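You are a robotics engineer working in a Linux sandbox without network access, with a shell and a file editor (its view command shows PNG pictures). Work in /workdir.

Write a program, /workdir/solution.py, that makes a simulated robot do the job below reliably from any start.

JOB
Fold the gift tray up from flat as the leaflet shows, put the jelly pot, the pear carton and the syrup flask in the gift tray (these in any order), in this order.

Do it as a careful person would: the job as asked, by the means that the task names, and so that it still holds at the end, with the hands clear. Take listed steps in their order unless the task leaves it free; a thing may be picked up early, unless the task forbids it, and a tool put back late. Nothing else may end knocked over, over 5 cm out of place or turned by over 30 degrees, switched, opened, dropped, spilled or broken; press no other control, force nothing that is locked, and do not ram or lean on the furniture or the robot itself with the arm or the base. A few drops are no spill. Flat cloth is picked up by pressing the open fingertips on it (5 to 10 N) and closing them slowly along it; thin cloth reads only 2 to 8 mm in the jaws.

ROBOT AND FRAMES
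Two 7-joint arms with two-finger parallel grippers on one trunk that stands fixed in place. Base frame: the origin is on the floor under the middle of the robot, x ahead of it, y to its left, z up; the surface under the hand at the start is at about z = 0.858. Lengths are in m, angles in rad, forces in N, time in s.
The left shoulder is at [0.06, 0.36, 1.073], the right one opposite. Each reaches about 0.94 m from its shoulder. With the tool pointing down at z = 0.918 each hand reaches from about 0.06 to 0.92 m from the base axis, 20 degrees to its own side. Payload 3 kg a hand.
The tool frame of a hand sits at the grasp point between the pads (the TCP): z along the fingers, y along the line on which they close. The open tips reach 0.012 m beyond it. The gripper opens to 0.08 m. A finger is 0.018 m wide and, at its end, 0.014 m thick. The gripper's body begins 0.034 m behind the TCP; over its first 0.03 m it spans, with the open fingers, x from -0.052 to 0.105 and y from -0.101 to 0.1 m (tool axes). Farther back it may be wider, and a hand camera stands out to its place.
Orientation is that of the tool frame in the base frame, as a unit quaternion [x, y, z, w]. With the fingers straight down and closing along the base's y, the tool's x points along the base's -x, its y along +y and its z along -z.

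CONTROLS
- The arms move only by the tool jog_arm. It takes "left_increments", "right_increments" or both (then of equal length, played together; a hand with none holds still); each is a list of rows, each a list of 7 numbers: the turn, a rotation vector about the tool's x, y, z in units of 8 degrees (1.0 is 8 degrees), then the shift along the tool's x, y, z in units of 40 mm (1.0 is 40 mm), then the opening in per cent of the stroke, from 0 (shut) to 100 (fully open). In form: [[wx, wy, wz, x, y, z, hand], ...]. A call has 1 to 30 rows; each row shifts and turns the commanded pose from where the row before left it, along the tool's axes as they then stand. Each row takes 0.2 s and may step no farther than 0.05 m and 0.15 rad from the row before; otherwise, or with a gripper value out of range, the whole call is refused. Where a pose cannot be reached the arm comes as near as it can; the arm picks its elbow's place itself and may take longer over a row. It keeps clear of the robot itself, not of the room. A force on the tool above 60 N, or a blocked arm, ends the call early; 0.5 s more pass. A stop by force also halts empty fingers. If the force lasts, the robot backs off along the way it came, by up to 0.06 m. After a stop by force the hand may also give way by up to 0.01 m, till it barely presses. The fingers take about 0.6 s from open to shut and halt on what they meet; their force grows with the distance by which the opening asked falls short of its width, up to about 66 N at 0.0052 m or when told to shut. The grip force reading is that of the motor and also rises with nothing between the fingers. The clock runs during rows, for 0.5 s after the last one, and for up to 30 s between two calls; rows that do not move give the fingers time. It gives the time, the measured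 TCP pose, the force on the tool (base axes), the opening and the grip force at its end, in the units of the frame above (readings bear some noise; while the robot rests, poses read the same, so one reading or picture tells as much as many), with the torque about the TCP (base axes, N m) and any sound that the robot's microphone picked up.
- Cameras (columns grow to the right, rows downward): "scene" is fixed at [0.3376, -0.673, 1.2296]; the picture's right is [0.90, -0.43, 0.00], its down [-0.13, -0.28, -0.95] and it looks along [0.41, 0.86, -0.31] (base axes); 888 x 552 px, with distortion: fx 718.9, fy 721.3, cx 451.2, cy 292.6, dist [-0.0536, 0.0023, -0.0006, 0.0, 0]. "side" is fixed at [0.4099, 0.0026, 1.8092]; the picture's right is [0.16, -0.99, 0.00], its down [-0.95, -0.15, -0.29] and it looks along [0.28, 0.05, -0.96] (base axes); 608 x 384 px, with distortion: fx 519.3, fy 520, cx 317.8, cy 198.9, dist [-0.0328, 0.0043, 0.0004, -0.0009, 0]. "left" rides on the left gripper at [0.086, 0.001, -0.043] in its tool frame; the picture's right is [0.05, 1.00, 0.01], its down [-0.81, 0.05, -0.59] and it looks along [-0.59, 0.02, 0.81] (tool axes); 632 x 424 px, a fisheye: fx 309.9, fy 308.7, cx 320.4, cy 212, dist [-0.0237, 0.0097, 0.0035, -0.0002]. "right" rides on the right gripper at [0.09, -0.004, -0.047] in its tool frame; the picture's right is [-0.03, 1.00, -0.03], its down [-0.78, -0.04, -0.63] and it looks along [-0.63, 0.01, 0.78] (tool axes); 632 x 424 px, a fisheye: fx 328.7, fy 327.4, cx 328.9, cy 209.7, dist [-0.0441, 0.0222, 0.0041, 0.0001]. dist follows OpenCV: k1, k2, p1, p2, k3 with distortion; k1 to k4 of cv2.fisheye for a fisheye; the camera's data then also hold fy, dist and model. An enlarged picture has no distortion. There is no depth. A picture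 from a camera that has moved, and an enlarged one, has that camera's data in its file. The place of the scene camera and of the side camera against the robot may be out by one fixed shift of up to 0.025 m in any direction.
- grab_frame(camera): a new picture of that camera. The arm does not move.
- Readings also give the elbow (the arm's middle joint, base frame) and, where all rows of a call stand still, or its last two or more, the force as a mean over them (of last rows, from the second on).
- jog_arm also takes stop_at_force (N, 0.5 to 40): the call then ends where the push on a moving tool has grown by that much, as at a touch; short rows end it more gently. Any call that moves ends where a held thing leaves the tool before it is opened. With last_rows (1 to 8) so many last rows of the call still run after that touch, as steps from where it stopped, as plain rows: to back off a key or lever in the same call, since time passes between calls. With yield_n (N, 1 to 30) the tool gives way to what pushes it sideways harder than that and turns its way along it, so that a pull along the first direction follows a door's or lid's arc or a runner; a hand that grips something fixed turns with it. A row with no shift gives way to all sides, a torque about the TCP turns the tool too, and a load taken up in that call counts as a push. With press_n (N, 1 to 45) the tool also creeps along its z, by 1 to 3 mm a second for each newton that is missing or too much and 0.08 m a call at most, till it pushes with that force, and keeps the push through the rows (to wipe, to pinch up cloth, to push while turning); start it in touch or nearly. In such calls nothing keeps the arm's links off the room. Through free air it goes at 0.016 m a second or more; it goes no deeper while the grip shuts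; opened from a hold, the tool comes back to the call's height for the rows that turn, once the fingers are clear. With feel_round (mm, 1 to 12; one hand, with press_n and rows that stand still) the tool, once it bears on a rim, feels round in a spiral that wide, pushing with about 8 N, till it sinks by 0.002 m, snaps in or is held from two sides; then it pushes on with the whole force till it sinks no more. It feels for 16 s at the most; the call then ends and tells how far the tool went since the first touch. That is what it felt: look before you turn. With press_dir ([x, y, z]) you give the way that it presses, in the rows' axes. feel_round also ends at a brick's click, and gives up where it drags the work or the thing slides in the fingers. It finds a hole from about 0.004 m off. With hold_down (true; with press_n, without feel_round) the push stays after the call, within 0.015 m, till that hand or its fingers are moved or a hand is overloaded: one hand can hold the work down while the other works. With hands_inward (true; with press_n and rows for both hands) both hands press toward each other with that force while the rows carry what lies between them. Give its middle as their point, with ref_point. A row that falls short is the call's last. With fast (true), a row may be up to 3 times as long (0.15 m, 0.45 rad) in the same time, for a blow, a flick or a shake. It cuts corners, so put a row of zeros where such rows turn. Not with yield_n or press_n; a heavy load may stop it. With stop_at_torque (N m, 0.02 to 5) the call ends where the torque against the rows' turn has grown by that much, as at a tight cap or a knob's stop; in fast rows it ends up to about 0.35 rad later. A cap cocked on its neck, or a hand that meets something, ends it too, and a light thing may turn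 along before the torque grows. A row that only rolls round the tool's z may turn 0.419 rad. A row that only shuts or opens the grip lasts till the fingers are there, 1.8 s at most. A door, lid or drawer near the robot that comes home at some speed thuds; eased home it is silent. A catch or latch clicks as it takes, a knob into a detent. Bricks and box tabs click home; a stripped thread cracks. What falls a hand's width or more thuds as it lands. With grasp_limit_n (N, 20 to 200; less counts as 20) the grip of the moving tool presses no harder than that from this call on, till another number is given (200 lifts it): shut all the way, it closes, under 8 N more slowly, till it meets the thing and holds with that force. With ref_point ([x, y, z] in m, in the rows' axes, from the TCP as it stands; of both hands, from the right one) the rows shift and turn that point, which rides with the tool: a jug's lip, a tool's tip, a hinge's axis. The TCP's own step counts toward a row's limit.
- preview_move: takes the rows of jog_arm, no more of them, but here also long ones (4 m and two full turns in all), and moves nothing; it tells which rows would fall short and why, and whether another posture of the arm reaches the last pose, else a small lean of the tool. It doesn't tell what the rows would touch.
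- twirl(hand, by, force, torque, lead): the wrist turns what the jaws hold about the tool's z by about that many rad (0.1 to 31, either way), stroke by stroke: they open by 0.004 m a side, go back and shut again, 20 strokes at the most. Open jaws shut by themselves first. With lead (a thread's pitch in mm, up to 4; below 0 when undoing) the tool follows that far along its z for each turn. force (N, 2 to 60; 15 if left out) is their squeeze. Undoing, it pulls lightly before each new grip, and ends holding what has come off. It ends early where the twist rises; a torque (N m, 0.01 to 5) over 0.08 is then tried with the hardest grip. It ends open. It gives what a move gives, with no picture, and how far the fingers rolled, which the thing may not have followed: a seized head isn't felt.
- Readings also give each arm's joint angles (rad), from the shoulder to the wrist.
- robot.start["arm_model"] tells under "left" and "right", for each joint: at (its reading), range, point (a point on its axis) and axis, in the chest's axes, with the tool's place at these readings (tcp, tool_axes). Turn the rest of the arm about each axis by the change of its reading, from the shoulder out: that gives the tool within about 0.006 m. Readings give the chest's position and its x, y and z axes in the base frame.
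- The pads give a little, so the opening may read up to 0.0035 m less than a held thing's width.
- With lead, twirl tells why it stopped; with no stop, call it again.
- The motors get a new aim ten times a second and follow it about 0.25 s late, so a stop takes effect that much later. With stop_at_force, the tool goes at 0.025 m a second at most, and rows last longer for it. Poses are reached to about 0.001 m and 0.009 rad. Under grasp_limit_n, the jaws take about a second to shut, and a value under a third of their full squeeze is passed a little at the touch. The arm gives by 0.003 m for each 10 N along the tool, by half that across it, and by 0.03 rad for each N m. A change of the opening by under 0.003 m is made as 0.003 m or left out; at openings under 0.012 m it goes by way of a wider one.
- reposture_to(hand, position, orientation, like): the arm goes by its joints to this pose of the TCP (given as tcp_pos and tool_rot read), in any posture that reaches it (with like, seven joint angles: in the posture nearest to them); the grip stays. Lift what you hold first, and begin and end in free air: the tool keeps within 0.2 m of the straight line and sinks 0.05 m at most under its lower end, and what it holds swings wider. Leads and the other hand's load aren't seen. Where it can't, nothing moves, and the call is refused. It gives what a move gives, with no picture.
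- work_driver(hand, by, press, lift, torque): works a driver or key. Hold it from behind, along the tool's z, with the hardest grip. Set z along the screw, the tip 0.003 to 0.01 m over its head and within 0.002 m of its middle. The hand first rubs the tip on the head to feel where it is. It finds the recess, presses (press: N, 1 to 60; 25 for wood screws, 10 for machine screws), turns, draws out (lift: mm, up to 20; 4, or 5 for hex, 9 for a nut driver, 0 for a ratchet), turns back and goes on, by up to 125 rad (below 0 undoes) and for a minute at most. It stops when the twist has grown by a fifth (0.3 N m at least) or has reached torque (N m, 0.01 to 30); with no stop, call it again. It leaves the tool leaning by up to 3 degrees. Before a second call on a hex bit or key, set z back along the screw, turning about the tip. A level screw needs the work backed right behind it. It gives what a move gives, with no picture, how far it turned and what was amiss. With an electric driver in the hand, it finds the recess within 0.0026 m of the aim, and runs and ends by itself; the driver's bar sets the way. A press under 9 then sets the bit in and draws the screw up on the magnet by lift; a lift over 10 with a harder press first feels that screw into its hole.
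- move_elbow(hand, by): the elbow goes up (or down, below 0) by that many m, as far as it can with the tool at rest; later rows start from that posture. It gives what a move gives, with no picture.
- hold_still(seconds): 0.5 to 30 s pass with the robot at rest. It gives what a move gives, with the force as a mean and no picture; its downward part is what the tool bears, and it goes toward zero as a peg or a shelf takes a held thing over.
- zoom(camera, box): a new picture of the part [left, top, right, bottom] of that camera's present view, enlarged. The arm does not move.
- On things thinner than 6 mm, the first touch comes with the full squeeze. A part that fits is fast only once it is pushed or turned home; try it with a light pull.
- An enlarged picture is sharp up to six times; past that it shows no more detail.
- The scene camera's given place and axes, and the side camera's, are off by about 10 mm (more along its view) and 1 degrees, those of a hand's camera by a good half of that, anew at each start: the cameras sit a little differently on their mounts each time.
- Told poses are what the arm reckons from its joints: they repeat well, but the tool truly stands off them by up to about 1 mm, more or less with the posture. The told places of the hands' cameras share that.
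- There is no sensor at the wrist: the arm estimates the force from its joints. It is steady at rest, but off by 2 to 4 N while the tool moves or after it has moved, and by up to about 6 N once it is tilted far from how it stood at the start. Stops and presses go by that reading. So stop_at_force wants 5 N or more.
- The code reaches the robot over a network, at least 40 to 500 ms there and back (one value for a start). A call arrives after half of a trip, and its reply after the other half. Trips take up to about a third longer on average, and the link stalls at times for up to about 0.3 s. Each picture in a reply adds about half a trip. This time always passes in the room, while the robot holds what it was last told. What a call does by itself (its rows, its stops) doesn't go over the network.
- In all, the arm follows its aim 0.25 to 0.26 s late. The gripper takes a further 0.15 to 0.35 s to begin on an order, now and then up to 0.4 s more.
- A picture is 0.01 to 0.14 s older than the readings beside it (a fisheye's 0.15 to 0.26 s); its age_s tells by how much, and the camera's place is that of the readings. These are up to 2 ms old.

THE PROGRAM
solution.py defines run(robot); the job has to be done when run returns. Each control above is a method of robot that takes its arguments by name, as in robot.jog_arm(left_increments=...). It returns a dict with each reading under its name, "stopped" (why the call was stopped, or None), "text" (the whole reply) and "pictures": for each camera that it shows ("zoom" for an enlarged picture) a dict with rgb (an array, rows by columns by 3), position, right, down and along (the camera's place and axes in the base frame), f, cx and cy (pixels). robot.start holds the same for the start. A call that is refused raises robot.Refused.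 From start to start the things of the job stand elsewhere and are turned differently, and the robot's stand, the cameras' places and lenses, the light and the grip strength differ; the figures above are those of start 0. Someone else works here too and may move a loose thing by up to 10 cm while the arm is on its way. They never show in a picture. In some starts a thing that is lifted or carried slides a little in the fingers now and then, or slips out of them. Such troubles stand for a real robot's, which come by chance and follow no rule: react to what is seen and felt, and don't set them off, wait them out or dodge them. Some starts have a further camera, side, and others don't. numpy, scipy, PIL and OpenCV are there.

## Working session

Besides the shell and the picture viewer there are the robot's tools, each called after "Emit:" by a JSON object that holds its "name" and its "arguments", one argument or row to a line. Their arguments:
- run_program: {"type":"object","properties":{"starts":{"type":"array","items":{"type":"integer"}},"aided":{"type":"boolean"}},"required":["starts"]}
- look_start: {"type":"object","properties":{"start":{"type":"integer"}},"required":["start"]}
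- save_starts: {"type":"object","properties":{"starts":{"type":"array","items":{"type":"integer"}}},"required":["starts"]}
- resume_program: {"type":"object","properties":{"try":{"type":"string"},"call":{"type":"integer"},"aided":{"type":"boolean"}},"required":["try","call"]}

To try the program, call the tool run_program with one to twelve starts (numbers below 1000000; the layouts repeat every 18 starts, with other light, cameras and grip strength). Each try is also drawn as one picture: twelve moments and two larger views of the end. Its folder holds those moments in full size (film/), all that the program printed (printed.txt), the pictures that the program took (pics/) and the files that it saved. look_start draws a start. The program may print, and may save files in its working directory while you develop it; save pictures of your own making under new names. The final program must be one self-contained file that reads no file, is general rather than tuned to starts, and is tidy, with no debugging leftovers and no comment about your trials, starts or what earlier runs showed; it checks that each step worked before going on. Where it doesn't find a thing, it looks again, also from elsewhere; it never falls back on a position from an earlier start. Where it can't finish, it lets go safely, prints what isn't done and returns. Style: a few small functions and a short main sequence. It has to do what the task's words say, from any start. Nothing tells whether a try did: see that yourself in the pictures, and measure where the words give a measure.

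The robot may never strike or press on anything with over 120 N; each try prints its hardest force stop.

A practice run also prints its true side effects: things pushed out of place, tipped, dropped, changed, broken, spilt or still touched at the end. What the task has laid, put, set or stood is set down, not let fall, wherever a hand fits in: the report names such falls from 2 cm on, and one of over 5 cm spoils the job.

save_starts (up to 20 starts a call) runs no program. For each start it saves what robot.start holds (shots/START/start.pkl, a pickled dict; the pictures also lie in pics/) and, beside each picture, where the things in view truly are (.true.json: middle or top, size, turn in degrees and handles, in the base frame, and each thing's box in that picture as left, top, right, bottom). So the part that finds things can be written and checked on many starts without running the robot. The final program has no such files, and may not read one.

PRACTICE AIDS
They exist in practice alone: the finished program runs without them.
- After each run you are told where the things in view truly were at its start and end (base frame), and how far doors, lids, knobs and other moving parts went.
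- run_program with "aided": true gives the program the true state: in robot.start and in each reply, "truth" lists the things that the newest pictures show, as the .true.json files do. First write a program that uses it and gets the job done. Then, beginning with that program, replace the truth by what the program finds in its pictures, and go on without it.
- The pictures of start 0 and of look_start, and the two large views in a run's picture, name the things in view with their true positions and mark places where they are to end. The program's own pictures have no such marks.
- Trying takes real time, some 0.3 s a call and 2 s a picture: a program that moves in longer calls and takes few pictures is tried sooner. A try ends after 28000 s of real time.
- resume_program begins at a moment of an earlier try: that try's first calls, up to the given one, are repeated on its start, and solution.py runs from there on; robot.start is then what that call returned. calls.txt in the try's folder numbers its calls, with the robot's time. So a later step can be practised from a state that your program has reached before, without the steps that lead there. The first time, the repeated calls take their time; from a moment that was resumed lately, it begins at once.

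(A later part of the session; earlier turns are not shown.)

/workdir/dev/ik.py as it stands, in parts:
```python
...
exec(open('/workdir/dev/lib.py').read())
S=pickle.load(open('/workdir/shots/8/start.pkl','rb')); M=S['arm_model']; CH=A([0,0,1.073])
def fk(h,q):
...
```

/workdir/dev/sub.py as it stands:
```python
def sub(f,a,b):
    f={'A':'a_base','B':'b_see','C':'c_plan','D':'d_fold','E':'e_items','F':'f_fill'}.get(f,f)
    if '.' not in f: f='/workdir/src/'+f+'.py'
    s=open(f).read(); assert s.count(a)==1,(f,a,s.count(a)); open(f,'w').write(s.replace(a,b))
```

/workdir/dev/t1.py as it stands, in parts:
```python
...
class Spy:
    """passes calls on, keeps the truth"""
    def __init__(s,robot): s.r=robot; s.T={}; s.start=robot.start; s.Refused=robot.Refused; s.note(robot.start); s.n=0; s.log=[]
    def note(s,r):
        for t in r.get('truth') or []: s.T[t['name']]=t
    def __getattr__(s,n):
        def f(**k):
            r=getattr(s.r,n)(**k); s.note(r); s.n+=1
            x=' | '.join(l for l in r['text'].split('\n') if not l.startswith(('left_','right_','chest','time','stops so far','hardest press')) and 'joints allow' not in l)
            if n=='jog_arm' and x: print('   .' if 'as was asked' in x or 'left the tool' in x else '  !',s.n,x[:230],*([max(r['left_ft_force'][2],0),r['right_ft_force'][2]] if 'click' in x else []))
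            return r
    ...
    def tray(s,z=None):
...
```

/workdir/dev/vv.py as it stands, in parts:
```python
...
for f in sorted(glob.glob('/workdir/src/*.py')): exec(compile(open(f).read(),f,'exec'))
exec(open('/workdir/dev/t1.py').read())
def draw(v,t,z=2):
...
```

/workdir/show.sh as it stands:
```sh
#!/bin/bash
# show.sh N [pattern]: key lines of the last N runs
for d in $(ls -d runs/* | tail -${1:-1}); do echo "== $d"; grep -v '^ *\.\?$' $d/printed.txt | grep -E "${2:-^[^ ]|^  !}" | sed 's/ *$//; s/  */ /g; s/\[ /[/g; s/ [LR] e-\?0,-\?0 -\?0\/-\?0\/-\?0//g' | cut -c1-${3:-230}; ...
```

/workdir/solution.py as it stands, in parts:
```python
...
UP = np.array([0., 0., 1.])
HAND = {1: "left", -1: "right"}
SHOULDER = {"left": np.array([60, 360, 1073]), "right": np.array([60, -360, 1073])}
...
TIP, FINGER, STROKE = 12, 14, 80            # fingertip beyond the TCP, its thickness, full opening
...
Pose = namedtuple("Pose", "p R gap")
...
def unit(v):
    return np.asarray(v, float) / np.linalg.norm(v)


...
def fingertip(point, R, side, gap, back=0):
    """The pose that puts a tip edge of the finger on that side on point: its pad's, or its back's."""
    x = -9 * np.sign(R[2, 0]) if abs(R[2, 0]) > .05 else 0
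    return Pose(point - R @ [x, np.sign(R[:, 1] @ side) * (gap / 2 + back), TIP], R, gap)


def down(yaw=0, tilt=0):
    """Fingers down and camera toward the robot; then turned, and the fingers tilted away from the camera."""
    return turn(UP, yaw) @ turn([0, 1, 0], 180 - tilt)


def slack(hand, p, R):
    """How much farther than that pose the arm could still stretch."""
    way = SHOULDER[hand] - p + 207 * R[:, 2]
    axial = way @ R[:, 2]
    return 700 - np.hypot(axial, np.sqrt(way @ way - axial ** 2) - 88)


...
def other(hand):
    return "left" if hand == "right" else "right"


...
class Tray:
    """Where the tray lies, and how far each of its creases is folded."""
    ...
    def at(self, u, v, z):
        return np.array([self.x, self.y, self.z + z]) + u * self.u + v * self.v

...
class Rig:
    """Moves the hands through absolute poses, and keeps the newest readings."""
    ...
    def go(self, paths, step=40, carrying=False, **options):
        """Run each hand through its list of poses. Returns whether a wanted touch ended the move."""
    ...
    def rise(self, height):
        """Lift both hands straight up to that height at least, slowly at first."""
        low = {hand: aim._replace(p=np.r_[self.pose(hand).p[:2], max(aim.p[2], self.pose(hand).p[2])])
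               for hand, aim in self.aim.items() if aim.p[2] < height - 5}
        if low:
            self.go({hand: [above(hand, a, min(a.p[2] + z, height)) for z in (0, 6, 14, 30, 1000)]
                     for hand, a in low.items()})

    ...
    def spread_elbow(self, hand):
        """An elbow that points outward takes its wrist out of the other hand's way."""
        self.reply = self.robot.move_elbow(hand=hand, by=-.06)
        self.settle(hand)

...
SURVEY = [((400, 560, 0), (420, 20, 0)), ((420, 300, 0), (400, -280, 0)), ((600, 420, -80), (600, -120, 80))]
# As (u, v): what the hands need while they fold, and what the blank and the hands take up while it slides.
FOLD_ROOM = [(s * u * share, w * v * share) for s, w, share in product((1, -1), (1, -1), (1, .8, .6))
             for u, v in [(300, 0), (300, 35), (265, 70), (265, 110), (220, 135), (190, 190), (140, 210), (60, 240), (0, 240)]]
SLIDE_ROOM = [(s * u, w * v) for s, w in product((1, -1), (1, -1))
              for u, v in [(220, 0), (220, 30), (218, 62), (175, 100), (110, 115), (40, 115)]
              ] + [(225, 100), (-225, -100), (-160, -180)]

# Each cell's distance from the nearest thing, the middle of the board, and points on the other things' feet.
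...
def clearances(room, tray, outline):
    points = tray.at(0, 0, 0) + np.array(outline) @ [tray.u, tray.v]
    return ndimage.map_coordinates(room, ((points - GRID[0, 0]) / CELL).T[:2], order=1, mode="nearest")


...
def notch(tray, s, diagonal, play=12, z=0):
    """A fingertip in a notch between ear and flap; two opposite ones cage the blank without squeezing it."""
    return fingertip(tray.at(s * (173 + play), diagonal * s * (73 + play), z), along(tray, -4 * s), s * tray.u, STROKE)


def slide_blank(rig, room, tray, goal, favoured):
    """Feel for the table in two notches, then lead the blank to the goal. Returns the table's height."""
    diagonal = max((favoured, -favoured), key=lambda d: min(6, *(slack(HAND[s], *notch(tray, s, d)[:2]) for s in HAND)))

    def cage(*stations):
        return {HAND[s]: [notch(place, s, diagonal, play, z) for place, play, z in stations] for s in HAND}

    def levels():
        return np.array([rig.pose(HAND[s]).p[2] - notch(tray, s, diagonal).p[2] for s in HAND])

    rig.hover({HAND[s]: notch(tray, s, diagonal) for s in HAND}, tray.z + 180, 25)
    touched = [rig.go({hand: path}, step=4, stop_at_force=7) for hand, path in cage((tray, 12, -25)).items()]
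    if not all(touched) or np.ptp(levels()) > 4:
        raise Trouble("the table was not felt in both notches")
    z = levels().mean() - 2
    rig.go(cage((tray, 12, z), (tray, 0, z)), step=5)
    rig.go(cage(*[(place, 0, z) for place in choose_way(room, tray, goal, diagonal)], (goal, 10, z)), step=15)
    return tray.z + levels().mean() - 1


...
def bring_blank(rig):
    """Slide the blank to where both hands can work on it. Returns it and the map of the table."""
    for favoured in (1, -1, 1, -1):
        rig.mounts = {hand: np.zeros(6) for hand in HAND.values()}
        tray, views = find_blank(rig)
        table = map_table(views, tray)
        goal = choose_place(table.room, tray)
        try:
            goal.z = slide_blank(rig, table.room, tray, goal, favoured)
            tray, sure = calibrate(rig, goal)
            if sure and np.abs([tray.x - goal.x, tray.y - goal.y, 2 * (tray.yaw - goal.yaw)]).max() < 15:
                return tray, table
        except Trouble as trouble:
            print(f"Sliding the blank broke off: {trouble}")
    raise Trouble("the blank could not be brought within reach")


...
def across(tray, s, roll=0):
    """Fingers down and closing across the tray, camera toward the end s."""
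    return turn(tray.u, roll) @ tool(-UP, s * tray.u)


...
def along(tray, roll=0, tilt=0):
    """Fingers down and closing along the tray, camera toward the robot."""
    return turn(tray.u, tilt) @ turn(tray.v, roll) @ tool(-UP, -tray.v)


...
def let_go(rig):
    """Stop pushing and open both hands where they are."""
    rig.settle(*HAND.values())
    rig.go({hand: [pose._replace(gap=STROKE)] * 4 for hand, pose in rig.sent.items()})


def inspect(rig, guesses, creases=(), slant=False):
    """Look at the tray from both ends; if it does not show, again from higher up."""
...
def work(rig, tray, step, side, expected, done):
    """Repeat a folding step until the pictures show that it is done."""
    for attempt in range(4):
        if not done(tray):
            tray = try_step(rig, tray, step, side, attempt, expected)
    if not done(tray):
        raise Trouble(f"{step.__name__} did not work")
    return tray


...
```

View /workdir/v/m.png

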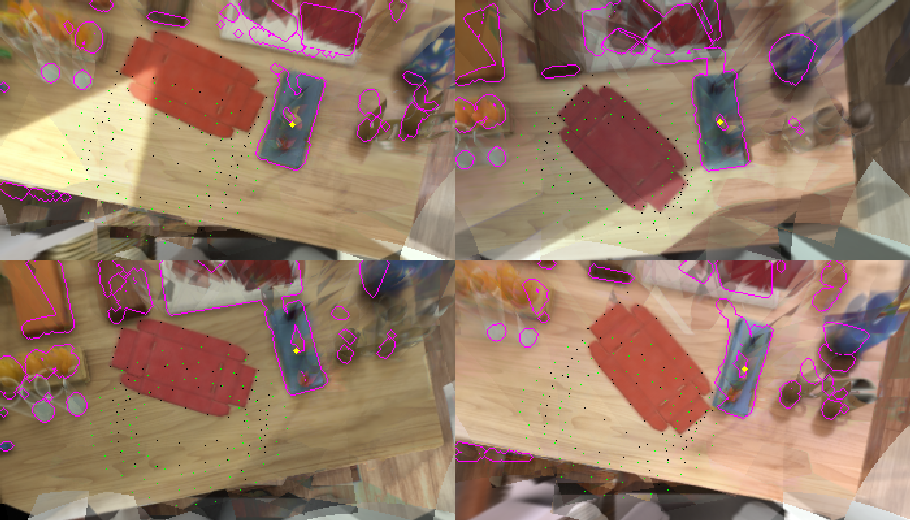

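```bash
cd /workdir && python3 - <<'E'
exec(open('/workdir/dev/sub.py').read())
sub('C','''# As (u, v): what the hands need while they fold, and what the blank and the hands take up while it slides.''','''# As (u, v): what the hands need while they fold, and what they and the blank take up while it slides.''')
sub('C','''SLIDE_ROOM = [(s * u, w * v) for s, w in product((1, -1), (1, -1))
              for u, v in [(220, 0), (220, 30), (218, 62), (175, 100), (110, 115), (40, 115)]
              ] + [(225, 100), (-225, -100), (-160, -180)]
''','''CAGE_ROOM = [(246, 60), (246, 105), (195, 110), (145, 125), (-246, -60), (-246, -115), (-190, -150), (-145, -190)]
SLIDE_ROOM = CAGE_ROOM[1::2] + [(s * u, w * v) for s, w in product((1, -1), (1, -1))
                                for u, v in [(220, 0), (220, 30), (218, 62), (175, 100), (110, 115), (40, 115)]]
''')
sub('C','''    return fingertip(tray.at(s * (173 + play), diagonal * s * (73 + play), z), along(tray, -4 * s), s * tray.u, STROKE)


def slide_blank(rig, room, tray, goal, favoured):
    """Feel for the table in two notches, then lead the blank to the goal. Returns the table's height."""
    diagonal = max((favoured, -favoured), key=lambda d: min(6, *(slack(HAND[s], *notch(tray, s, d)[:2]) for s in HAND)))

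''','''    v, tilt = (64 + play, -15) if s == diagonal else (-73 - play, 0)
    return fingertip(tray.at(s * (173 + play), v, z), along(tray, -4 * s, tilt), s * tray.u, STROKE)


def choose_diagonal(room, tray, attempt):
    """Of the pairs of notches within reach, the one with more room; on every second attempt, the other."""
    reached = [d for d in (1, -1) if all(slack(HAND[s], *notch(tray, s, d)[:2]) > 5 for s in HAND)] or [1, -1]
    reached.sort(key=lambda d: -clearances(room, tray, np.array(CAGE_ROOM) * [d, 1]).min())
    return reached[attempt % len(reached)]


def slide_blank(rig, room, tray, goal, diagonal):
    """Feel for the table in two notches, then lead the blank to the goal. Returns the table's height."""
''')
sub('C','''    for favoured in (1, -1, 1, -1):''','''    for attempt in range(4):''')
sub('C','''tray, goal, favoured)''','''tray, goal, choose_diagonal(table.room, tray, attempt))''')
E
cat > dev/t6.py <<'E'
def run(robot):
    for c in ('scene','side','left','right'):
        try: r=robot.grab_frame(camera=c)
        except Exception as e: print(e)
    for k in r:
        if k.startswith(('left_','right_')): print(k,r[k])
    pickle.dump({k:v for k,v in r.items() if k!='pictures'},open('r.pkl','wb'))
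    print(' '*3000+'.')
E
cat src/*.py dev/t1.py dev/t6.py > solution.py
```

```text
(no output)
```

Emit:
{"name": "resume_program", "arguments": {
  "try": "111_start14",
  "call": 174
}}

```text
start 14: the program ran to its end; ended at 359 s after 4 calls; force stops 0; side effects: gift tray is still touched; gift tray left inner is still touched; picture: runs/112_start14/film.png
truly, at the start (base frame, m): gift tray middle [0.599, 0.205, 0.852], turned -104.0 degrees; jelly pot middle [0.511, -0.099, 0.894], turned -3.0 degrees; gift tray inside top [0.602, 0.204, 0.853], turned -104.0 degrees; pear carton middle [0.62, -0.101, 0.902], turned 147.0 degrees; syrup flask middle [0.712, -0.095, 0.932], turned 70.0 degrees; gift tray right board middle [0.619, -0.09, 0.856], turned -87.0 degrees; hazelnut cup middle [0.648, -0.243, 0.888], turned -95.0 degrees; gift tray right inner wall middle [0.553, 0.018, 0.852], turned to 0.0 degrees (shut 90.0, open 0.0); gift tray right wall top middle [0.559, 0.045, 0.852], turned to 0.0 degrees (shut 90.0, open 0.0); gift tray right outer wall middle [0.566, 0.071, 0.852], turned to 0.0 degrees (shut 90.0, open 0.0); gift tray right back ear middle [0.652, 0.048, 0.852], turned to 0.0 degrees (shut 90.0, open 0.0); gift tray right front ear middle [0.478, 0.091, 0.852], turned to 0.0 degrees (shut 90.0, open 0.0); gift tray left front ear middle [0.545, 0.361, 0.852], turned to 0.0 degrees (shut 90.0, open 0.0); gift tray left outer wall middle [0.632, 0.338, 0.852], turned to 0.0 degrees (shut 90.0, open 0.0); gift tray left wall top middle [0.638, 0.365, 0.852], turned to 0.0 degrees (shut 90.0, open 0.0); gift tray left inner wall middle [0.645, 0.391, 0.852], turned to 0.0 degrees (shut 90.0, open 0.0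)
truly, at the end (base frame, m): gift tray middle [0.51, 0.291, 0.852], turned -92.0 degrees; jelly pot middle [0.511, -0.099, 0.894], turned -3.0 degrees; gift tray inside top [0.514, 0.291, 0.853], turned -92.0 degrees; pear carton middle [0.62, -0.101, 0.902], turned 147.0 degrees; syrup flask middle [0.712, -0.095, 0.932], turned 70.0 degrees; gift tray left outer wall middle [0.514, 0.404, 0.876], turned to 90.5 degrees (shut 90.0, open 0.0); gift tray left inner wall middle [0.514, 0.393, 0.882], turned to 126.9 degrees (shut 90.0, open 0.0); gift tray left wall top middle [0.514, 0.401, 0.902], turned to 37.9 degrees (shut 90.0, open 0.0); gift tray left front ear middle [0.474, 0.402, 0.877], turned to 89.9 degrees (shut 90.0, open 0.0); gift tray right front ear middle [0.466, 0.178, 0.877], turned to 81.0 degrees (shut 90.0, open 0.0); gift tray front wall middle [0.441, 0.293, 0.876], turned to 84.3 degrees (shut 90.0, open 0.0); gift tray right outer wall middle [0.505, 0.153, 0.852], turned to 0.0 degrees (shut 90.0, open 0.0); gift tray right wall top middle [0.504, 0.126, 0.852], turned to 0.0 degrees (shut 90.0, open 0.0); gift tray right back ear middle [0.546, 0.175, 0.877], turned to 81.7 degrees (shut 90.0, open 0.0); gift tray back wall middle [0.579, 0.288, 0.876], turned to 83.9 degrees (shut 90.0, open 0.0); gift tray right inner wall middle [0.503, 0.099, 0.852], turned to -0.0 degrees (shut 90.0, open 0.0)
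truly, parts that move: gift tray right inner wall turns from 90 (shut) to 0 (open) degrees: 0 at the start, 0 to 0 on the way, -0 at the end; gift tray right wall top turns from 90 (shut) to 0 (open) degrees: 0 at the start, 0 to 0 on the way, 0 at the end; gift tray right outer wall turns from 90 (shut) to 0 (open) degrees: 0 at the start, 0 to 0.1 on the way, 0 at the end; gift tray right back ear turns from 90 (shut) to 0 (open) degrees: 0 at the start, -66.6 to 153.4 on the way, 81.7 at the end; gift tray right front ear turns from 90 (shut) to 0 (open) degrees: 0 at the start, -78.9 to 157.6 on the way, 81 at the end; gift tray left front ear turns from 90 (shut) to 0 (open) degrees: 0 at the start, -78.9 to 157.5 on the way, 89.9 at the end; gift tray left outer wall turns from 90 (shut) to 0 (open) degrees: 0 at the start, -0.1 to 90.6 on the way, 90.5 at the end; gift tray left wall top turns from 90 (shut) to 0 (open) degrees: 0 at the start, 0 to 37.9 on the way, 37.9 at the end
                                                                                                                                                                                                                                                                                                                                                                                                                                                                                                                                                                                                                                                                                                                                                                                                                                                                                                                                                                                                                                                                                                                                                                                                                                                                                                                                                                                                                                                   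                                                                                                                                                                                                                                                                                                                                                                                                                                                                                                                                                                                                                                                                                                                                                                                                                                                                                                                                                                                                                                                                                                                                               .
```

```bash
cd /workdir && ./show.sh 1 '.'; ls runs/112*/pics | tail -12
```

```text
== runs/112_start14
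213_scene.json
213_scene.png
214_side.json
214_side.png
215_left.json
215_left.png
216_right.json
216_right.png
```

```bash
cd /workdir && python3 -c "
import pickle,cv2,numpy as np
r=pickle.load(open('runs/112_start14/r.pkl','rb')); print(r)
d='runs/112_start14/pics/'
ims=[cv2.resize(cv2.imread(d+f),(760,480)) for f in ('213_scene.png','214_side.png','215_left.png','216_right.png')]
cv2.imwrite('v/m.png',np.vstack([np.hstack(ims[:2]),np.hstack(ims[2:])]))"
```

```text
{'stopped': None, 'text': 'taken', 'taken': ''}
```

View /workdir/v/m.png

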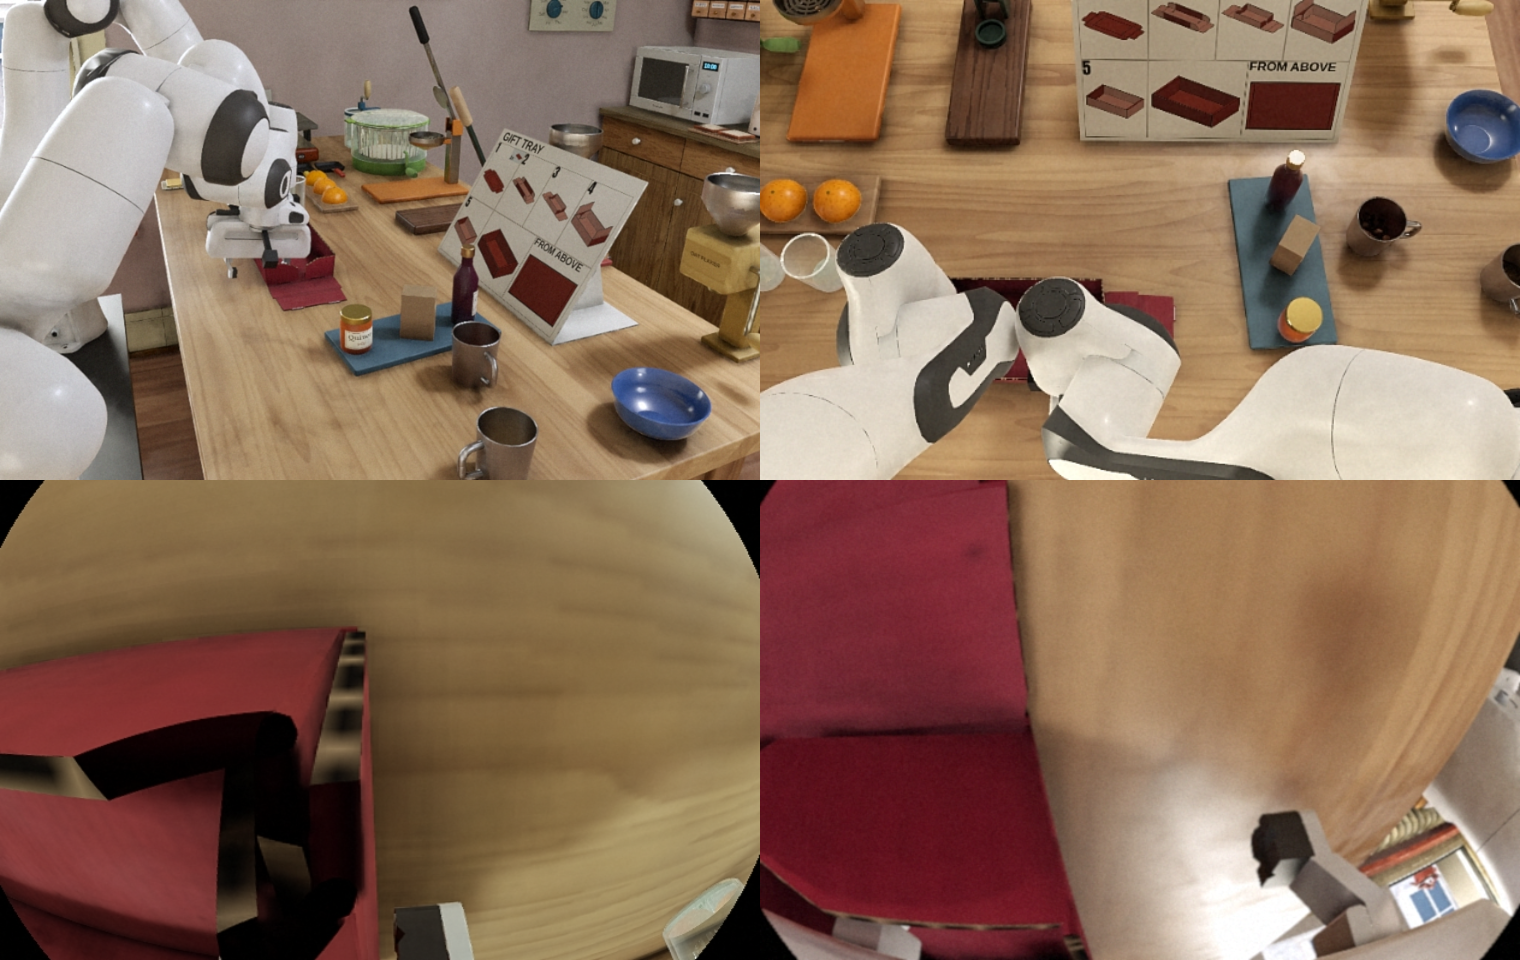

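```bash
cd /workdir && cat >> dev/t1.py <<'E'
def arms(r):
    o=[]
    for h in ('left','right'):
        R=Rotation.from_quat(r[h+'_tool_rot']).as_matrix(); e=1000*np.array(r[h+'_elbow']); w=1000*np.array(r[h+'_tcp_pos'])-207*R[:,2]; d=w-e; s=w-SHOULDER[h]
        o.append('%s e%s az%.0f(%.0f) q%s'%(h[0],e.round().astype(int),np.degrees(np.arctan2(d[1],d[0])),np.degrees(np.arctan2(s[1],s[0])),np.degrees(r[h+'_joint angles']).round().astype(int)))
    return ' '.join(o)
E
cat > dev/t6.py <<'E'
def run(robot):
    spy=Spy(robot); rig=Rig(spy); t=Tray(510,291,-2,850.5)
    P=lambda s:print(s,arms(rig.reply))
    try:
        P('start'); let_go(rig); rig.rise(1030); P('risen')
        rig.go({'left':[Pose(t.at(140,0,170),across(t,1),80)],'right':[Pose(t.at(-140,0,230),along(t),80)]}); P('look')
        for by in (.02,.02,.02,.02,.02,-.02,-.02,-.02,-.02):
            rig.reply=spy.move_elbow(hand='left',by=by); P(by); print('T',rig.reply['text'].split('\n')[0][:200])
    except Trouble as e: print('TROUBLE',e)
    finally: print(' '*3000+'.')
E
cat src/*.py dev/t1.py dev/t6.py > solution.py
```

```text
(no output)
```

Emit:
{"name": "resume_program", "arguments": {
  "try": "111_start14",
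  "call": 174
}}

```text
start 14: the program ran to its end; ended at 378 s after 12 calls; force stops 0; side effects: none; picture: runs/113_start14/film.png
truly, at the start (base frame, m): gift tray middle [0.599, 0.205, 0.852], turned -104.0 degrees; jelly pot middle [0.511, -0.099, 0.894], turned -3.0 degrees; gift tray inside top [0.602, 0.204, 0.853], turned -104.0 degrees; pear carton middle [0.62, -0.101, 0.902], turned 147.0 degrees; syrup flask middle [0.712, -0.095, 0.932], turned 70.0 degrees; gift tray right board middle [0.619, -0.09, 0.856], turned -87.0 degrees; hazelnut cup middle [0.648, -0.243, 0.888], turned -95.0 degrees; gift tray right inner wall middle [0.553, 0.018, 0.852], turned to 0.0 degrees (shut 90.0, open 0.0); gift tray right wall top middle [0.559, 0.045, 0.852], turned to 0.0 degrees (shut 90.0, open 0.0); gift tray right outer wall middle [0.566, 0.071, 0.852], turned to 0.0 degrees (shut 90.0, open 0.0); gift tray right back ear middle [0.652, 0.048, 0.852], turned to 0.0 degrees (shut 90.0, open 0.0); gift tray right front ear middle [0.478, 0.091, 0.852], turned to 0.0 degrees (shut 90.0, open 0.0); gift tray left front ear middle [0.545, 0.361, 0.852], turned to 0.0 degrees (shut 90.0, open 0.0); gift tray left outer wall middle [0.632, 0.338, 0.852], turned to 0.0 degrees (shut 90.0, open 0.0); gift tray left wall top middle [0.638, 0.365, 0.852], turned to 0.0 degrees (shut 90.0, open 0.0); gift tray left inner wall middle [0.645, 0.391, 0.852], turned to 0.0 degrees (shut 90.0, open 0.0)
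truly, at the end (base frame, m): gift tray middle [0.508, 0.289, 0.852], turned -92.0 degrees; jelly pot middle [0.511, -0.099, 0.894], turned -3.0 degrees; gift tray inside top [0.512, 0.289, 0.853], turned -92.0 degrees; pear carton middle [0.62, -0.101, 0.902], turned 147.0 degrees; syrup flask middle [0.712, -0.095, 0.932], turned 70.0 degrees; gift tray left inner wall middle [0.513, 0.418, 0.91], turned to 73.1 degrees (shut 90.0, open 0.0); gift tray left wall top middle [0.514, 0.434, 0.892], turned to 15.3 degrees (shut 90.0, open 0.0); gift tray left outer wall middle [0.513, 0.417, 0.87], turned to 50.5 degrees (shut 90.0, open 0.0); gift tray left back ear middle [0.552, 0.401, 0.877], turned to 82.1 degrees (shut 90.0, open 0.0); gift tray left front ear middle [0.473, 0.404, 0.877], turned to 82.5 degrees (shut 90.0, open 0.0); gift tray right back ear middle [0.544, 0.173, 0.877], turned to 81.7 degrees (shut 90.0, open 0.0); gift tray right front ear middle [0.464, 0.176, 0.877], turned to 81.0 degrees (shut 90.0, open 0.0); gift tray right outer wall middle [0.504, 0.151, 0.852], turned to 0.0 degrees (shut 90.0, open 0.0); gift tray right wall top middle [0.503, 0.124, 0.852], turned to 0.0 degrees (shut 90.0, open 0.0); gift tray right inner wall middle [0.502, 0.097, 0.852], turned to -0.0 degrees (shut 90.0, open 0.0); gift tray back wall middle [0.577, 0.286, 0.876], turned to 83.8 degrees (shut 90.0, open 0.0)
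truly, parts that move: gift tray right inner wall turns from 90 (shut) to 0 (open) degrees: 0 at the start, 0 to 0 on the way, -0 at the end; gift tray right wall top turns from 90 (shut) to 0 (open) degrees: 0 at the start, 0 to 0 on the way, 0 at the end; gift tray right outer wall turns from 90 (shut) to 0 (open) degrees: 0 at the start, 0 to 0 on the way, 0 at the end; gift tray right back ear turns from 90 (shut) to 0 (open) degrees: 0 at the start, 0 to 81.7 on the way, 81.7 at the end; gift tray right front ear turns from 90 (shut) to 0 (open) degrees: 0 at the start, 0 to 81 on the way, 81 at the end; gift tray left front ear turns from 90 (shut) to 0 (open) degrees: 0 at the start, 0 to 89.9 on the way, 82.5 at the end; gift tray left outer wall turns from 90 (shut) to 0 (open) degrees: 0 at the start, 0 to 90.6 on the way, 50.5 at the end; gift tray left wall top turns from 90 (shut) to 0 (open) degrees: 0 at the start, 0 to 34.8 on the way, 15.3 at the end
                                                                                                                                                                                                                                                                                                                                                                                                                                                                                                                                                                                                                                                                                                                                                                                                                                                                                                                                                                                                                                                                                                                                                                                                                                                                                                                                                                                                                                                                         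                                                                                                                                                                                                                                                                                                                                                                                                                                                                                                                                                                                                                                                                                                                                                                                                                                                                                                                                                                                                                                                                                                                         .
```

```bash
cd /workdir && ./show.sh 1 '.'
```

```text
== runs/113_start14
start l e[176 349 1378] az8(5) q[26 7 -30 143 6 35 -12] r e[260 -178 1256] az63(55) q[35 43 26 91 -12 55 -26]
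 ! 1 the left forearm leant on something, up to 9 N
 ! 2 the left forearm leant on something, up to 10 N
risen l e[80 395 1397] az0(5) q[25 -12 -29 137 -7 58 -1] r e[241 -198 1292] az61(54) q[32 35 30 82 -6 73 -28]
look l e[73 418 1394] az2(9) q[34 -15 -42 139 -13 53 -91] r e[218 -214 1319] az50(48) q[38 27 12 83 -4 73 53]
0.02 l e[79 369 1399] az8(9) q[-3 -11 -6 139 -2 52 -99] r e[218 -214 1319] az50(48) q[38 27 12 83 -4 73 53]
T time: 367.2
0.02 l e[79 369 1399] az8(9) q[-3 -11 -6 139 -2 52 -99] r e[218 -214 1319] az50(48) q[38 27 12 83 -4 73 53]
T time: 368.3
0.02 l e[79 369 1399] az8(9) q[-3 -11 -6 139 -2 52 -99] r e[218 -214 1319] az50(48) q[38 27 12 83 -4 73 53]
T time: 369.4
0.02 l e[79 369 1399] az8(9) q[-3 -11 -6 139 -2 52 -99] r e[218 -214 1319] az50(48) q[38 27 12 83 -4 73 53]
T time: 370.6
0.02 l e[79 369 1399] az8(9) q[-3 -11 -6 139 -2 52 -99] r e[218 -214 1319] az50(48) q[38 27 12 83 -4 73 53]
T time: 371.8
-0.02 l e[70 457 1385] az-3(9) q[50 -20 -57 139 -22 55 -84] r e[218 -214 1319] az50(48) q[38 27 12 83 -4 73 53]
T time: 374.1
-0.02 l e[67 506 1365] az-10(9) q[61 -29 -67 138 -32 59 -76] r e[218 -214 1319] az50(48) q[38 27 12 83 -4 73 53]
T time: 375.4
-0.02 l e[67 543 1343] az-14(9) q[67 -36 -71 137 -39 63 -71] r e[218 -214 1319] az50(48) q[38 27 12 83 -4 73 53]
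T time: 376.7
-0.02 l e[69 572 1321] az-18(9) q[71 -43 -73 136 -45 67 -67] r e[218 -214 1319] az50(48) q[38 27 12 83 -4 73 53]
T time: 377.9
```

```bash
cd /workdir && cat >> dev/t1.py <<'E'
def balls(r,h):
    R=Rotation.from_quat(r[h+'_tool_rot']).as_matrix(); z=R[:,2]; p=1000*np.array(r[h+'_tcp_pos']); m=ARM[h]; Q=np.eye(3); X=[]
    for i in range(7): X.append(Q@m['axis'][i]); Q=Q@Rotation.from_rotvec(np.array(m['axis'][i])*(r[h+'_joint angles'][i]-m['at'][i])).as_matrix()
    f=X[4]*np.sign(X[4]@(p-207*z-1000*np.array(r[h+'_elbow']))); d=unit(f-z*(f@z)); W=p-207*z-88*d; a=np.cross(z,d)*(1 if h=='left' else -1)
    B=[]
    for n,A,C,rad in (('bulge',W+40*a,W+85*a,50),('strut',W+85*a,W+70*a-200*f,30),('l6',W-10*a,W+20*a,50),('l7',p-130*z,p-245*z,46),('fore',W-200*f,W-330*f,60)):
        B+=[(n,A+t*(C-A),rad) for t in np.linspace(0,1,8)]
    return B
def arm_gap(r):
    L,Rr=balls(r,'left'),balls(r,'right'); D=distance.cdist([b[1] for b in L],[b[1] for b in Rr])-np.add.outer([b[2] for b in L],[b[2] for b in Rr])
    i,j=np.unravel_index(D.argmin(),D.shape); return round(D.min()),L[i][0],Rr[j][0]
def swivel(r,h='left'):
    R=Rotation.from_quat(r[h+'_tool_rot']).as_matrix(); w=1000*np.array(r[h+'_tcp_pos'])-207*R[:,2]-SHOULDER[h]
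    return round((1000*np.array(r[h+'_elbow'])-SHOULDER[h])@unit(np.cross(UP,w))*(1 if h=='left' else -1))
E
python3 - <<'E'
exec(open('/workdir/dev/sub.py').read())
sub('/workdir/dev/t1.py',"s.n=0; s.log=[]","s.n=0; s.log=[]; globals()['ARM']=robot.start.get('arm_model') or ARM0")
sub('/workdir/dev/t1.py',"s.note(r); s.n+=1\n","s.note(r); s.n+=1\n            if 'left_elbow' in r: s.log.append((*arm_gap(r),s.n,swivel(r),swivel(r,'right')))\n")
import pickle
M=pickle.load(open('/workdir/shots/8/start.pkl','rb'))['arm_model']
open('/workdir/dev/t1.py','a').write('ARM0='+repr({h:{k:M[h][k] for k in ('axis','at')} for h in ('left','right')})+'\n')
E
tail -1 dev/t1.py | cut -c1-300
cat > dev/t6.py <<'E'
def run(robot):
    spy=Spy(robot); rig=Rig(spy); t=Tray(508,289,-2,850.5,{('wall',1):84,('wall',-1):84,('outer',1):50,('top',1):15,('inner',1):73,**{('ear',s,w):82 for s in HAND for w in HAND}})
    def P(s): print(s,' '.join('%d/%d'%(x[0],x[4]) for x in spy.log),min(spy.log)); spy.log.clear()
    try:
        print('start',arm_gap(rig.reply),swivel(rig.reply)); let_go(rig); t=inspect(rig,[t]); P('look')
        rig.spread_elbow('left'); P('spread')
        for step,s in (lock_end,1),(raise_end,-1),(lock_end,-1):
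            rig.clicks=0
            try: step(rig,t,s,0)
            except Trouble as e: print('TROUBLE',e); let_go(rig)
            P(step.__name__); t=inspect(rig,[t]); P('look')
    except Trouble as e: print('TROUBLE',e)
    finally: print(' '*3000+'.')
E
cat src/*.py dev/t1.py dev/t6.py > solution.py
```

```text
ARM0={'left': {'axis': [[0.0, 0.0, -1.0], [0.3539, 0.9353, 0.0], [0.1789, -0.0677, -0.9815], [0.4451, 0.8953, 0.0194], [-0.8634, 0.4233, 0.2746], [0.4402, 0.8979, -0.0001], [-0.0002, 0.0002, 1.0]], 'at': [0.36181, -0.19251, 0.10158, 2.04046, 0.02025, 1.29242, 0.45588]}, 'right': {'axis': [[0.0, 0.0,
```

Emit:
{"name": "resume_program", "arguments": {
  "try": "111_start14",
  "call": 174
}}

```text
start 14: the program ran to its end; ended at 371 s after 9 calls; force stops 0; side effects: none; picture: runs/114_start14/film.png
truly, at the start (base frame, m): gift tray middle [0.599, 0.205, 0.852], turned -104.0 degrees; jelly pot middle [0.511, -0.099, 0.894], turned -3.0 degrees; gift tray inside top [0.602, 0.204, 0.853], turned -104.0 degrees; pear carton middle [0.62, -0.101, 0.902], turned 147.0 degrees; syrup flask middle [0.712, -0.095, 0.932], turned 70.0 degrees; gift tray right board middle [0.619, -0.09, 0.856], turned -87.0 degrees; hazelnut cup middle [0.648, -0.243, 0.888], turned -95.0 degrees; gift tray right inner wall middle [0.553, 0.018, 0.852], turned to 0.0 degrees (shut 90.0, open 0.0); gift tray right wall top middle [0.559, 0.045, 0.852], turned to 0.0 degrees (shut 90.0, open 0.0); gift tray right outer wall middle [0.566, 0.071, 0.852], turned to 0.0 degrees (shut 90.0, open 0.0); gift tray right back ear middle [0.652, 0.048, 0.852], turned to 0.0 degrees (shut 90.0, open 0.0); gift tray right front ear middle [0.478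, 0.091, 0.852], turned to 0.0 degrees (shut 90.0, open 0.0); gift tray left front ear middle [0.545, 0.361, 0.852], turned to 0.0 degrees (shut 90.0, open 0.0); gift tray left outer wall middle [0.632, 0.338, 0.852], turned to 0.0 degrees (shut 90.0, open 0.0); gift tray left wall top middle [0.638, 0.365, 0.852], turned to 0.0 degrees (shut 90.0, open 0.0); gift tray left inner wall middle [0.645, 0.391, 0.852], turned to 0.0 degrees (shut 90.0, open 0.0)
truly, at the end (base frame, m): gift tray middle [0.508, 0.289, 0.852], turned -92.0 degrees; jelly pot middle [0.511, -0.099, 0.894], turned -3.0 degrees; gift tray inside top [0.512, 0.289, 0.853], turned -92.0 degrees; pear carton middle [0.62, -0.101, 0.902], turned 147.0 degrees; syrup flask middle [0.712, -0.095, 0.932], turned 70.0 degrees; gift tray left inner wall middle [0.513, 0.418, 0.91], turned to 73.1 degrees (shut 90.0, open 0.0); gift tray left wall top middle [0.514, 0.434, 0.892], turned to 15.3 degrees (shut 90.0, open 0.0); gift tray right back ear middle [0.544, 0.173, 0.877], turned to 81.7 degrees (shut 90.0, open 0.0); gift tray right front ear middle [0.464, 0.176, 0.877], turned to 81.0 degrees (shut 90.0, open 0.0); gift tray left front ear middle [0.473, 0.404, 0.877], turned to 82.5 degrees (shut 90.0, open 0.0); gift tray left back ear middle [0.552, 0.401, 0.877], turned to 82.1 degrees (shut 90.0, open 0.0); gift tray left outer wall middle [0.513, 0.417, 0.87], turned to 50.5 degrees (shut 90.0, open 0.0); gift tray right outer wall middle [0.504, 0.151, 0.852], turned to 0.0 degrees (shut 90.0, open 0.0); gift tray right wall top middle [0.503, 0.124, 0.852], turned to 0.0 degrees (shut 90.0, open 0.0); gift tray right inner wall middle [0.502, 0.097, 0.852], turned to -0.0 degrees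 (shut 90.0, open 0.0); gift tray back wall middle [0.577, 0.286, 0.876], turned to 83.8 degrees (shut 90.0, open 0.0)
truly, parts that move: gift tray right inner wall turns from 90 (shut) to 0 (open) degrees: 0 at the start, 0 to 0 on the way, -0 at the end; gift tray right wall top turns from 90 (shut) to 0 (open) degrees: 0 at the start, 0 to 0 on the way, 0 at the end; gift tray right outer wall turns from 90 (shut) to 0 (open) degrees: 0 at the start, 0 to 0 on the way, 0 at the end; gift tray right back ear turns from 90 (shut) to 0 (open) degrees: 0 at the start, 0 to 81.7 on the way, 81.7 at the end; gift tray right front ear turns from 90 (shut) to 0 (open) degrees: 0 at the start, 0 to 81 on the way, 81 at the end; gift tray left front ear turns from 90 (shut) to 0 (open) degrees: 0 at the start, 0 to 89.9 on the way, 82.5 at the end; gift tray left outer wall turns from 90 (shut) to 0 (open) degrees: 0 at the start, 0 to 90.6 on the way, 50.5 at the end; gift tray left wall top turns from 90 (shut) to 0 (open) degrees: 0 at the start, 0 to 34.8 on the way, 15.3 at the end
                                                                                                                                                                                                                                                                                                                                                                                                                                                                                                                                                                                                                                                                                                                                                                                                                                                                                                                                                                                                                                                                                                                                                                                                                                                                                                                                                  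                                                                                                                                                                                                                                                                                                                                                                                                                                                                                                                                                                                                                                                                                                                                                                                                                                                                                                                                                                                                                                                                                                                                                                                                                                                .
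```

```bash
cd /workdir && ./show.sh 1 '.' 400
```

```text
== runs/114_start14
start (-9, 'bulge', 'l7') -20
 ! 1 the left forearm leant on something, up to 9 N
 ! 2 the left forearm leant on something, up to 10 N
TROUBLE the tray is not to be seen
```

```bash
cd /workdir && M=$(python3 -c "
import pickle
print({h:m.round(3).tolist() for h,m in pickle.load(open('runs/111_start14/state.pkl','rb'))[2].items()})") && sed -i "s/^    def P(s)/    rig.mounts={h:np.array(m) for h,m in $M.items()}\n    def P(s)/" dev/t6.py && cat src/*.py dev/t1.py dev/t6.py > solution.py
```

```text
(no output)
```

Emit:
{"name": "resume_program", "arguments": {
  "try": "111_start14",
  "call": 174
}}

```text
start 14: the program ran to its end; ended at 471 s after 54 calls; force stops 0; side effects: none; picture: runs/115_start14/film.png
truly, at the start (base frame, m): gift tray middle [0.599, 0.205, 0.852], turned -104.0 degrees; jelly pot middle [0.511, -0.099, 0.894], turned -3.0 degrees; gift tray inside top [0.602, 0.204, 0.853], turned -104.0 degrees; pear carton middle [0.62, -0.101, 0.902], turned 147.0 degrees; syrup flask middle [0.712, -0.095, 0.932], turned 70.0 degrees; gift tray right board middle [0.619, -0.09, 0.856], turned -87.0 degrees; hazelnut cup middle [0.648, -0.243, 0.888], turned -95.0 degrees; gift tray right inner wall middle [0.553, 0.018, 0.852], turned to 0.0 degrees (shut 90.0, open 0.0); gift tray right wall top middle [0.559, 0.045, 0.852], turned to 0.0 degrees (shut 90.0, open 0.0); gift tray right outer wall middle [0.566, 0.071, 0.852], turned to 0.0 degrees (shut 90.0, open 0.0); gift tray right back ear middle [0.652, 0.048, 0.852], turned to 0.0 degrees (shut 90.0, open 0.0); gift tray right front ear middle [0.478, 0.091, 0.852], turned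 to 0.0 degrees (shut 90.0, open 0.0); gift tray left front ear middle [0.545, 0.361, 0.852], turned to 0.0 degrees (shut 90.0, open 0.0); gift tray left outer wall middle [0.632, 0.338, 0.852], turned to 0.0 degrees (shut 90.0, open 0.0); gift tray left wall top middle [0.638, 0.365, 0.852], turned to 0.0 degrees (shut 90.0, open 0.0); gift tray left inner wall middle [0.645, 0.391, 0.852], turned to 0.0 degrees (shut 90.0, open 0.0)
truly, at the end (base frame, m): gift tray middle [0.512, 0.297, 0.852], turned -92.0 degrees; jelly pot middle [0.511, -0.099, 0.894], turned -3.0 degrees; gift tray inside top [0.516, 0.297, 0.853], turned -92.0 degrees; pear carton middle [0.62, -0.101, 0.902], turned 147.0 degrees; syrup flask middle [0.712, -0.095, 0.932], turned 70.0 degrees; gift tray right inner wall middle [0.506, 0.147, 0.916], turned to 40.7 degrees (shut 90.0, open 0.0); gift tray left inner wall middle [0.518, 0.436, 0.907], turned to 72.8 degrees (shut 90.0, open 0.0); gift tray right wall top middle [0.506, 0.149, 0.89], turned to 1.5 degrees (shut 90.0, open 0.0); gift tray left wall top middle [0.518, 0.449, 0.886], turned to 15.2 degrees (shut 90.0, open 0.0); gift tray right front ear middle [0.467, 0.185, 0.878], turned to 81.2 degrees (shut 90.0, open 0.0); gift tray left front ear middle [0.476, 0.413, 0.878], turned to 80.7 degrees (shut 90.0, open 0.0); gift tray right back ear middle [0.547, 0.181, 0.878], turned to 81.8 degrees (shut 90.0, open 0.0); gift tray right outer wall middle [0.506, 0.168, 0.869], turned to 47.5 degrees (shut 90.0, open 0.0); gift tray left back ear middle [0.557, 0.411, 0.878], turned to 79.0 degrees (shut 90.0, open 0.0); gift tray left outer wall middle [0.517, 0.429, 0.867], turned to 40.2 degrees (shut 90.0, open 0.0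); gift tray front wall middle [0.443, 0.3, 0.876], turned to 83.6 degrees (shut 90.0, open 0.0)
truly, parts that move: gift tray right inner wall turns from 90 (shut) to 0 (open) degrees: 0 at the start, 0 to 75.1 on the way, 40.7 at the end; gift tray right wall top turns from 90 (shut) to 0 (open) degrees: 0 at the start, 0 to 12.5 on the way, 1.5 at the end; gift tray right outer wall turns from 90 (shut) to 0 (open) degrees: 0 at the start, -0.1 to 87.8 on the way, 47.5 at the end; gift tray right back ear turns from 90 (shut) to 0 (open) degrees: 0 at the start, 0 to 89.2 on the way, 81.8 at the end; gift tray right front ear turns from 90 (shut) to 0 (open) degrees: 0 at the start, 0 to 89.2 on the way, 81.2 at the end; gift tray left front ear turns from 90 (shut) to 0 (open) degrees: 0 at the start, 0 to 89.9 on the way, 80.7 at the end; gift tray left outer wall turns from 90 (shut) to 0 (open) degrees: 0 at the start, 0 to 90.6 on the way, 40.2 at the end; gift tray left wall top turns from 90 (shut) to 0 (open) degrees: 0 at the start, 0 to 34.8 on the way, 15.2 at the end
                                                                                                                                                                                                                                                                                                                                                                                                                                                                                                                                                                                                                                                                                                                                                                                                                                                                                                                                                                                                                                                                                                                                                                                                                                                                                                                                                 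                                                                                                                                                                                                                                                                                                                                                                                                                                                                                                                                                                                                                                                                                                                                                                                                                                                                                                                                                                                                                                                                                                                                                                                                                                                 .
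```

```bash
cd /workdir && ./show.sh 1 '.' 400
```

```text
== runs/115_start14
start (-9, 'bulge', 'l7') -20
 ! 1 the left forearm leant on something, up to 9 N
 ! 2 the left forearm leant on something, up to 10 N
look -9/-21 10/26 120/57 (-9, 'bulge', 'l7', 1, -21, 61)
spread 159/196 (159, 'bulge', 'bulge', 6, 196, 46)
 . 19 stopped in row 26 (left hand): the force on the tool changed by as much as was asked; the commanded pose now lies on the row's line, as far along as the tool got
TROUBLE the end wall does not give way
lock_end 120/88 125/96 124/97 124/97 124/97 125/97 125/97 125/97 125/97 125/97 125/97 125/97 20/43 20/43 (20, 'bulge', 'l7', 19, 43, 60)
look 38/110 166/209 (38, 'bulge', 'l7', 21, 110, 51)
raise_end 162/187 163/181 164/181 166/180 166/179 167/179 168/179 168/178 158/178 137/178 117/178 95/178 147/178 (95, 'l7', 'l7', 36, 178, 31)
look 127/203 161/199 (127, 'bulge', 'bulge', 38, 203, 19)
 . 49 stopped in row 26 (right hand): the force on the tool changed by as much as was asked; the commanded pose now lies on the row's line, as far along as the tool got
TROUBLE the end wall does not give way
lock_end 183/188 184/183 184/181 185/182 186/182 187/182 187/182 89/181 89/181 (89, 'bulge', 'bulge', 49, 181, 26)
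look 81/205 158/192 (81, 'bulge', 'bulge', 51, 205, 24)
```

```bash
cd /workdir && cat > dev/t6.py <<'E'
def run(robot):
    spy=Spy(robot); rig=Rig(spy); t=Tray(495,140,-10,864)
    P=lambda s:print(s,arm_gap(rig.reply),swivel(rig.reply),swivel(rig.reply,'right'),arms(rig.reply))
    try:
        P('start')
        for c in ('scene','side'):
            with suppress(Exception): spy.grab_frame(camera=c)
        for h,by in ('left',-.02),('left',-.03),('right',-.02),('right',-.02),('right',.1),('left',.1):
            rig.reply=spy.move_elbow(hand=h,by=by); P(h+str(by))
        let_go(rig); rig.rise(1030)
        for yaw in (40,80):
          rig.go({'left':[Pose(t.at(240,0,170),down(yaw),80)],'right':[Pose(t.at(-240,0,230),along(t),80)]}); P('turned')
          for by in (-.05,.1,-.05,.1):
            rig.reply=spy.move_elbow(hand='left',by=by); P(by)
    except Trouble as e: print('TROUBLE',e)
    finally: print(' '*3000+'.')
E
cat src/*.py dev/t1.py dev/t6.py > solution.py
```

```text
(no output)
```

Emit:
{"name": "resume_program", "arguments": {
  "try": "111_start16",
  "call": 54
}}

```text
start 16: the program ran to its end; ended at 132 s after 20 calls; force stops 0; side effects: none; picture: runs/116_start16/film.png
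truly, at the start (base frame, m): gift tray middle [0.594, 0.168, 0.865], turned -91.0 degrees; jelly pot middle [0.663, -0.171, 0.909], turned -73.0 degrees; gift tray inside top [0.598, 0.168, 0.867], turned -91.0 degrees; pear carton middle [0.72, -0.132, 0.922], turned 164.0 degrees; syrup flask middle [0.8, -0.08, 0.944], turned -76.0 degrees; gift tray left front ear middle [0.507, 0.309, 0.865], turned to 0.0 degrees (shut 90.0, open 0.0); gift tray front wall middle [0.503, 0.17, 0.865], turned to 0.0 degrees (shut 90.0, open 0.0); gift tray left outer wall middle [0.596, 0.305, 0.865], turned to 0.0 degrees (shut 90.0, open 0.0); gift tray right inner wall middle [0.591, -0.024, 0.865], turned to 0.0 degrees (shut 90.0, open 0.0); gift tray left wall top middle [0.597, 0.333, 0.865], turned to 0.0 degrees (shut 90.0, open 0.0); gift tray left inner wall middle [0.597, 0.36, 0.865], turned to 0.0 degrees (shut 90.0, open 0.0); gift tray right wall top middle [0.591, 0.003, 0.865], turned to 0.0 degrees (shut 90.0, open 0.0); gift tray right board middle [0.732, -0.138, 0.87], turned -58.0 degrees; gift tray right front ear middle [0.502, 0.03, 0.865], turned to 0.0 degrees (shut 90.0, open 0.0); gift tray right outer wall middle [0.592, 0.031, 0.865], turned to 0.0 degrees (shut 90.0, open 0.0); juice glass middle [0.514, 0.501, 0.906], turned 103.0 degrees
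truly, at the end (base frame, m): gift tray middle [0.498, 0.139, 0.865], turned -98.0 degrees; jelly pot middle [0.663, -0.171, 0.909], turned -73.0 degrees; gift tray inside top [0.502, 0.138, 0.867], turned -98.0 degrees; pear carton middle [0.72, -0.132, 0.922], turned 164.0 degrees; syrup flask middle [0.8, -0.08, 0.944], turned -76.0 degrees; gift tray left inner wall middle [0.526, 0.328, 0.866], turned to 0.0 degrees (shut 90.0, open 0.0); gift tray left wall top middle [0.522, 0.302, 0.866], turned to -0.0 degrees (shut 90.0, open 0.0); juice glass middle [0.514, 0.501, 0.906], turned 103.0 degrees; gift tray left outer wall middle [0.518, 0.275, 0.865], turned to 0.5 degrees (shut 90.0, open 0.0); gift tray left back ear middle [0.605, 0.264, 0.872], turned to 0.6 degrees (shut 90.0, open 0.0); gift tray right inner wall middle [0.471, -0.051, 0.866], turned to -0.0 degrees (shut 90.0, open 0.0); gift tray left front ear middle [0.43, 0.289, 0.866], turned to 0.9 degrees (shut 90.0, open 0.0); gift tray right wall top middle [0.474, -0.024, 0.866], turned to -0.0 degrees (shut 90.0, open 0.0); gift tray right outer wall middle [0.478, 0.003, 0.865], turned to 0.5 degrees (shut 90.0, open 0.0); orange half middle [0.625, 0.532, 0.896], turned 103.0 degrees; gift tray right back ear middle [0.565, -0.012, 0.872], turned to 0.6 degrees (shut 90.0, open 0.0)
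truly, parts that move: gift tray left front ear turns from 90 (shut) to 0 (open) degrees: 0 at the start, 0 to 0.9 on the way, 0.9 at the end; gift tray front wall turns from 90 (shut) to 0 (open) degrees: 0 at the start, -0.1 to 6.2 on the way, 0.5 at the end; gift tray left outer wall turns from 90 (shut) to 0 (open) degrees: 0 at the start, 0 to 0.6 on the way, 0.5 at the end; gift tray right inner wall turns from 90 (shut) to 0 (open) degrees: 0 at the start, 0 to 0 on the way, -0 at the end; gift tray left wall top turns from 90 (shut) to 0 (open) degrees: 0 at the start, 0 to 0 on the way, -0 at the end; gift tray left inner wall turns from 90 (shut) to 0 (open) degrees: 0 at the start, 0 to 0 on the way, 0 at the end; gift tray right wall top turns from 90 (shut) to 0 (open) degrees: 0 at the start, 0 to 0 on the way, -0 at the end; gift tray right front ear turns from 90 (shut) to 0 (open) degrees: 0 at the start, 0 to 0.9 on the way, 0.9 at the end
                                                                                                                                                                                                                                                                                                                                                                                                                                                                                                                                                                                                                                                                                                                                                                                                                                                                                                                                                                                                                                                                                                                                                                                                                                                                                                                                                                                                                                                                                   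                                                                                                                                                                                                                                                                                                                                                                                                                                                                                                                                                                                                                                                                                                                                                                                                                                                                                                                                                                                                                                                                                                               .
```

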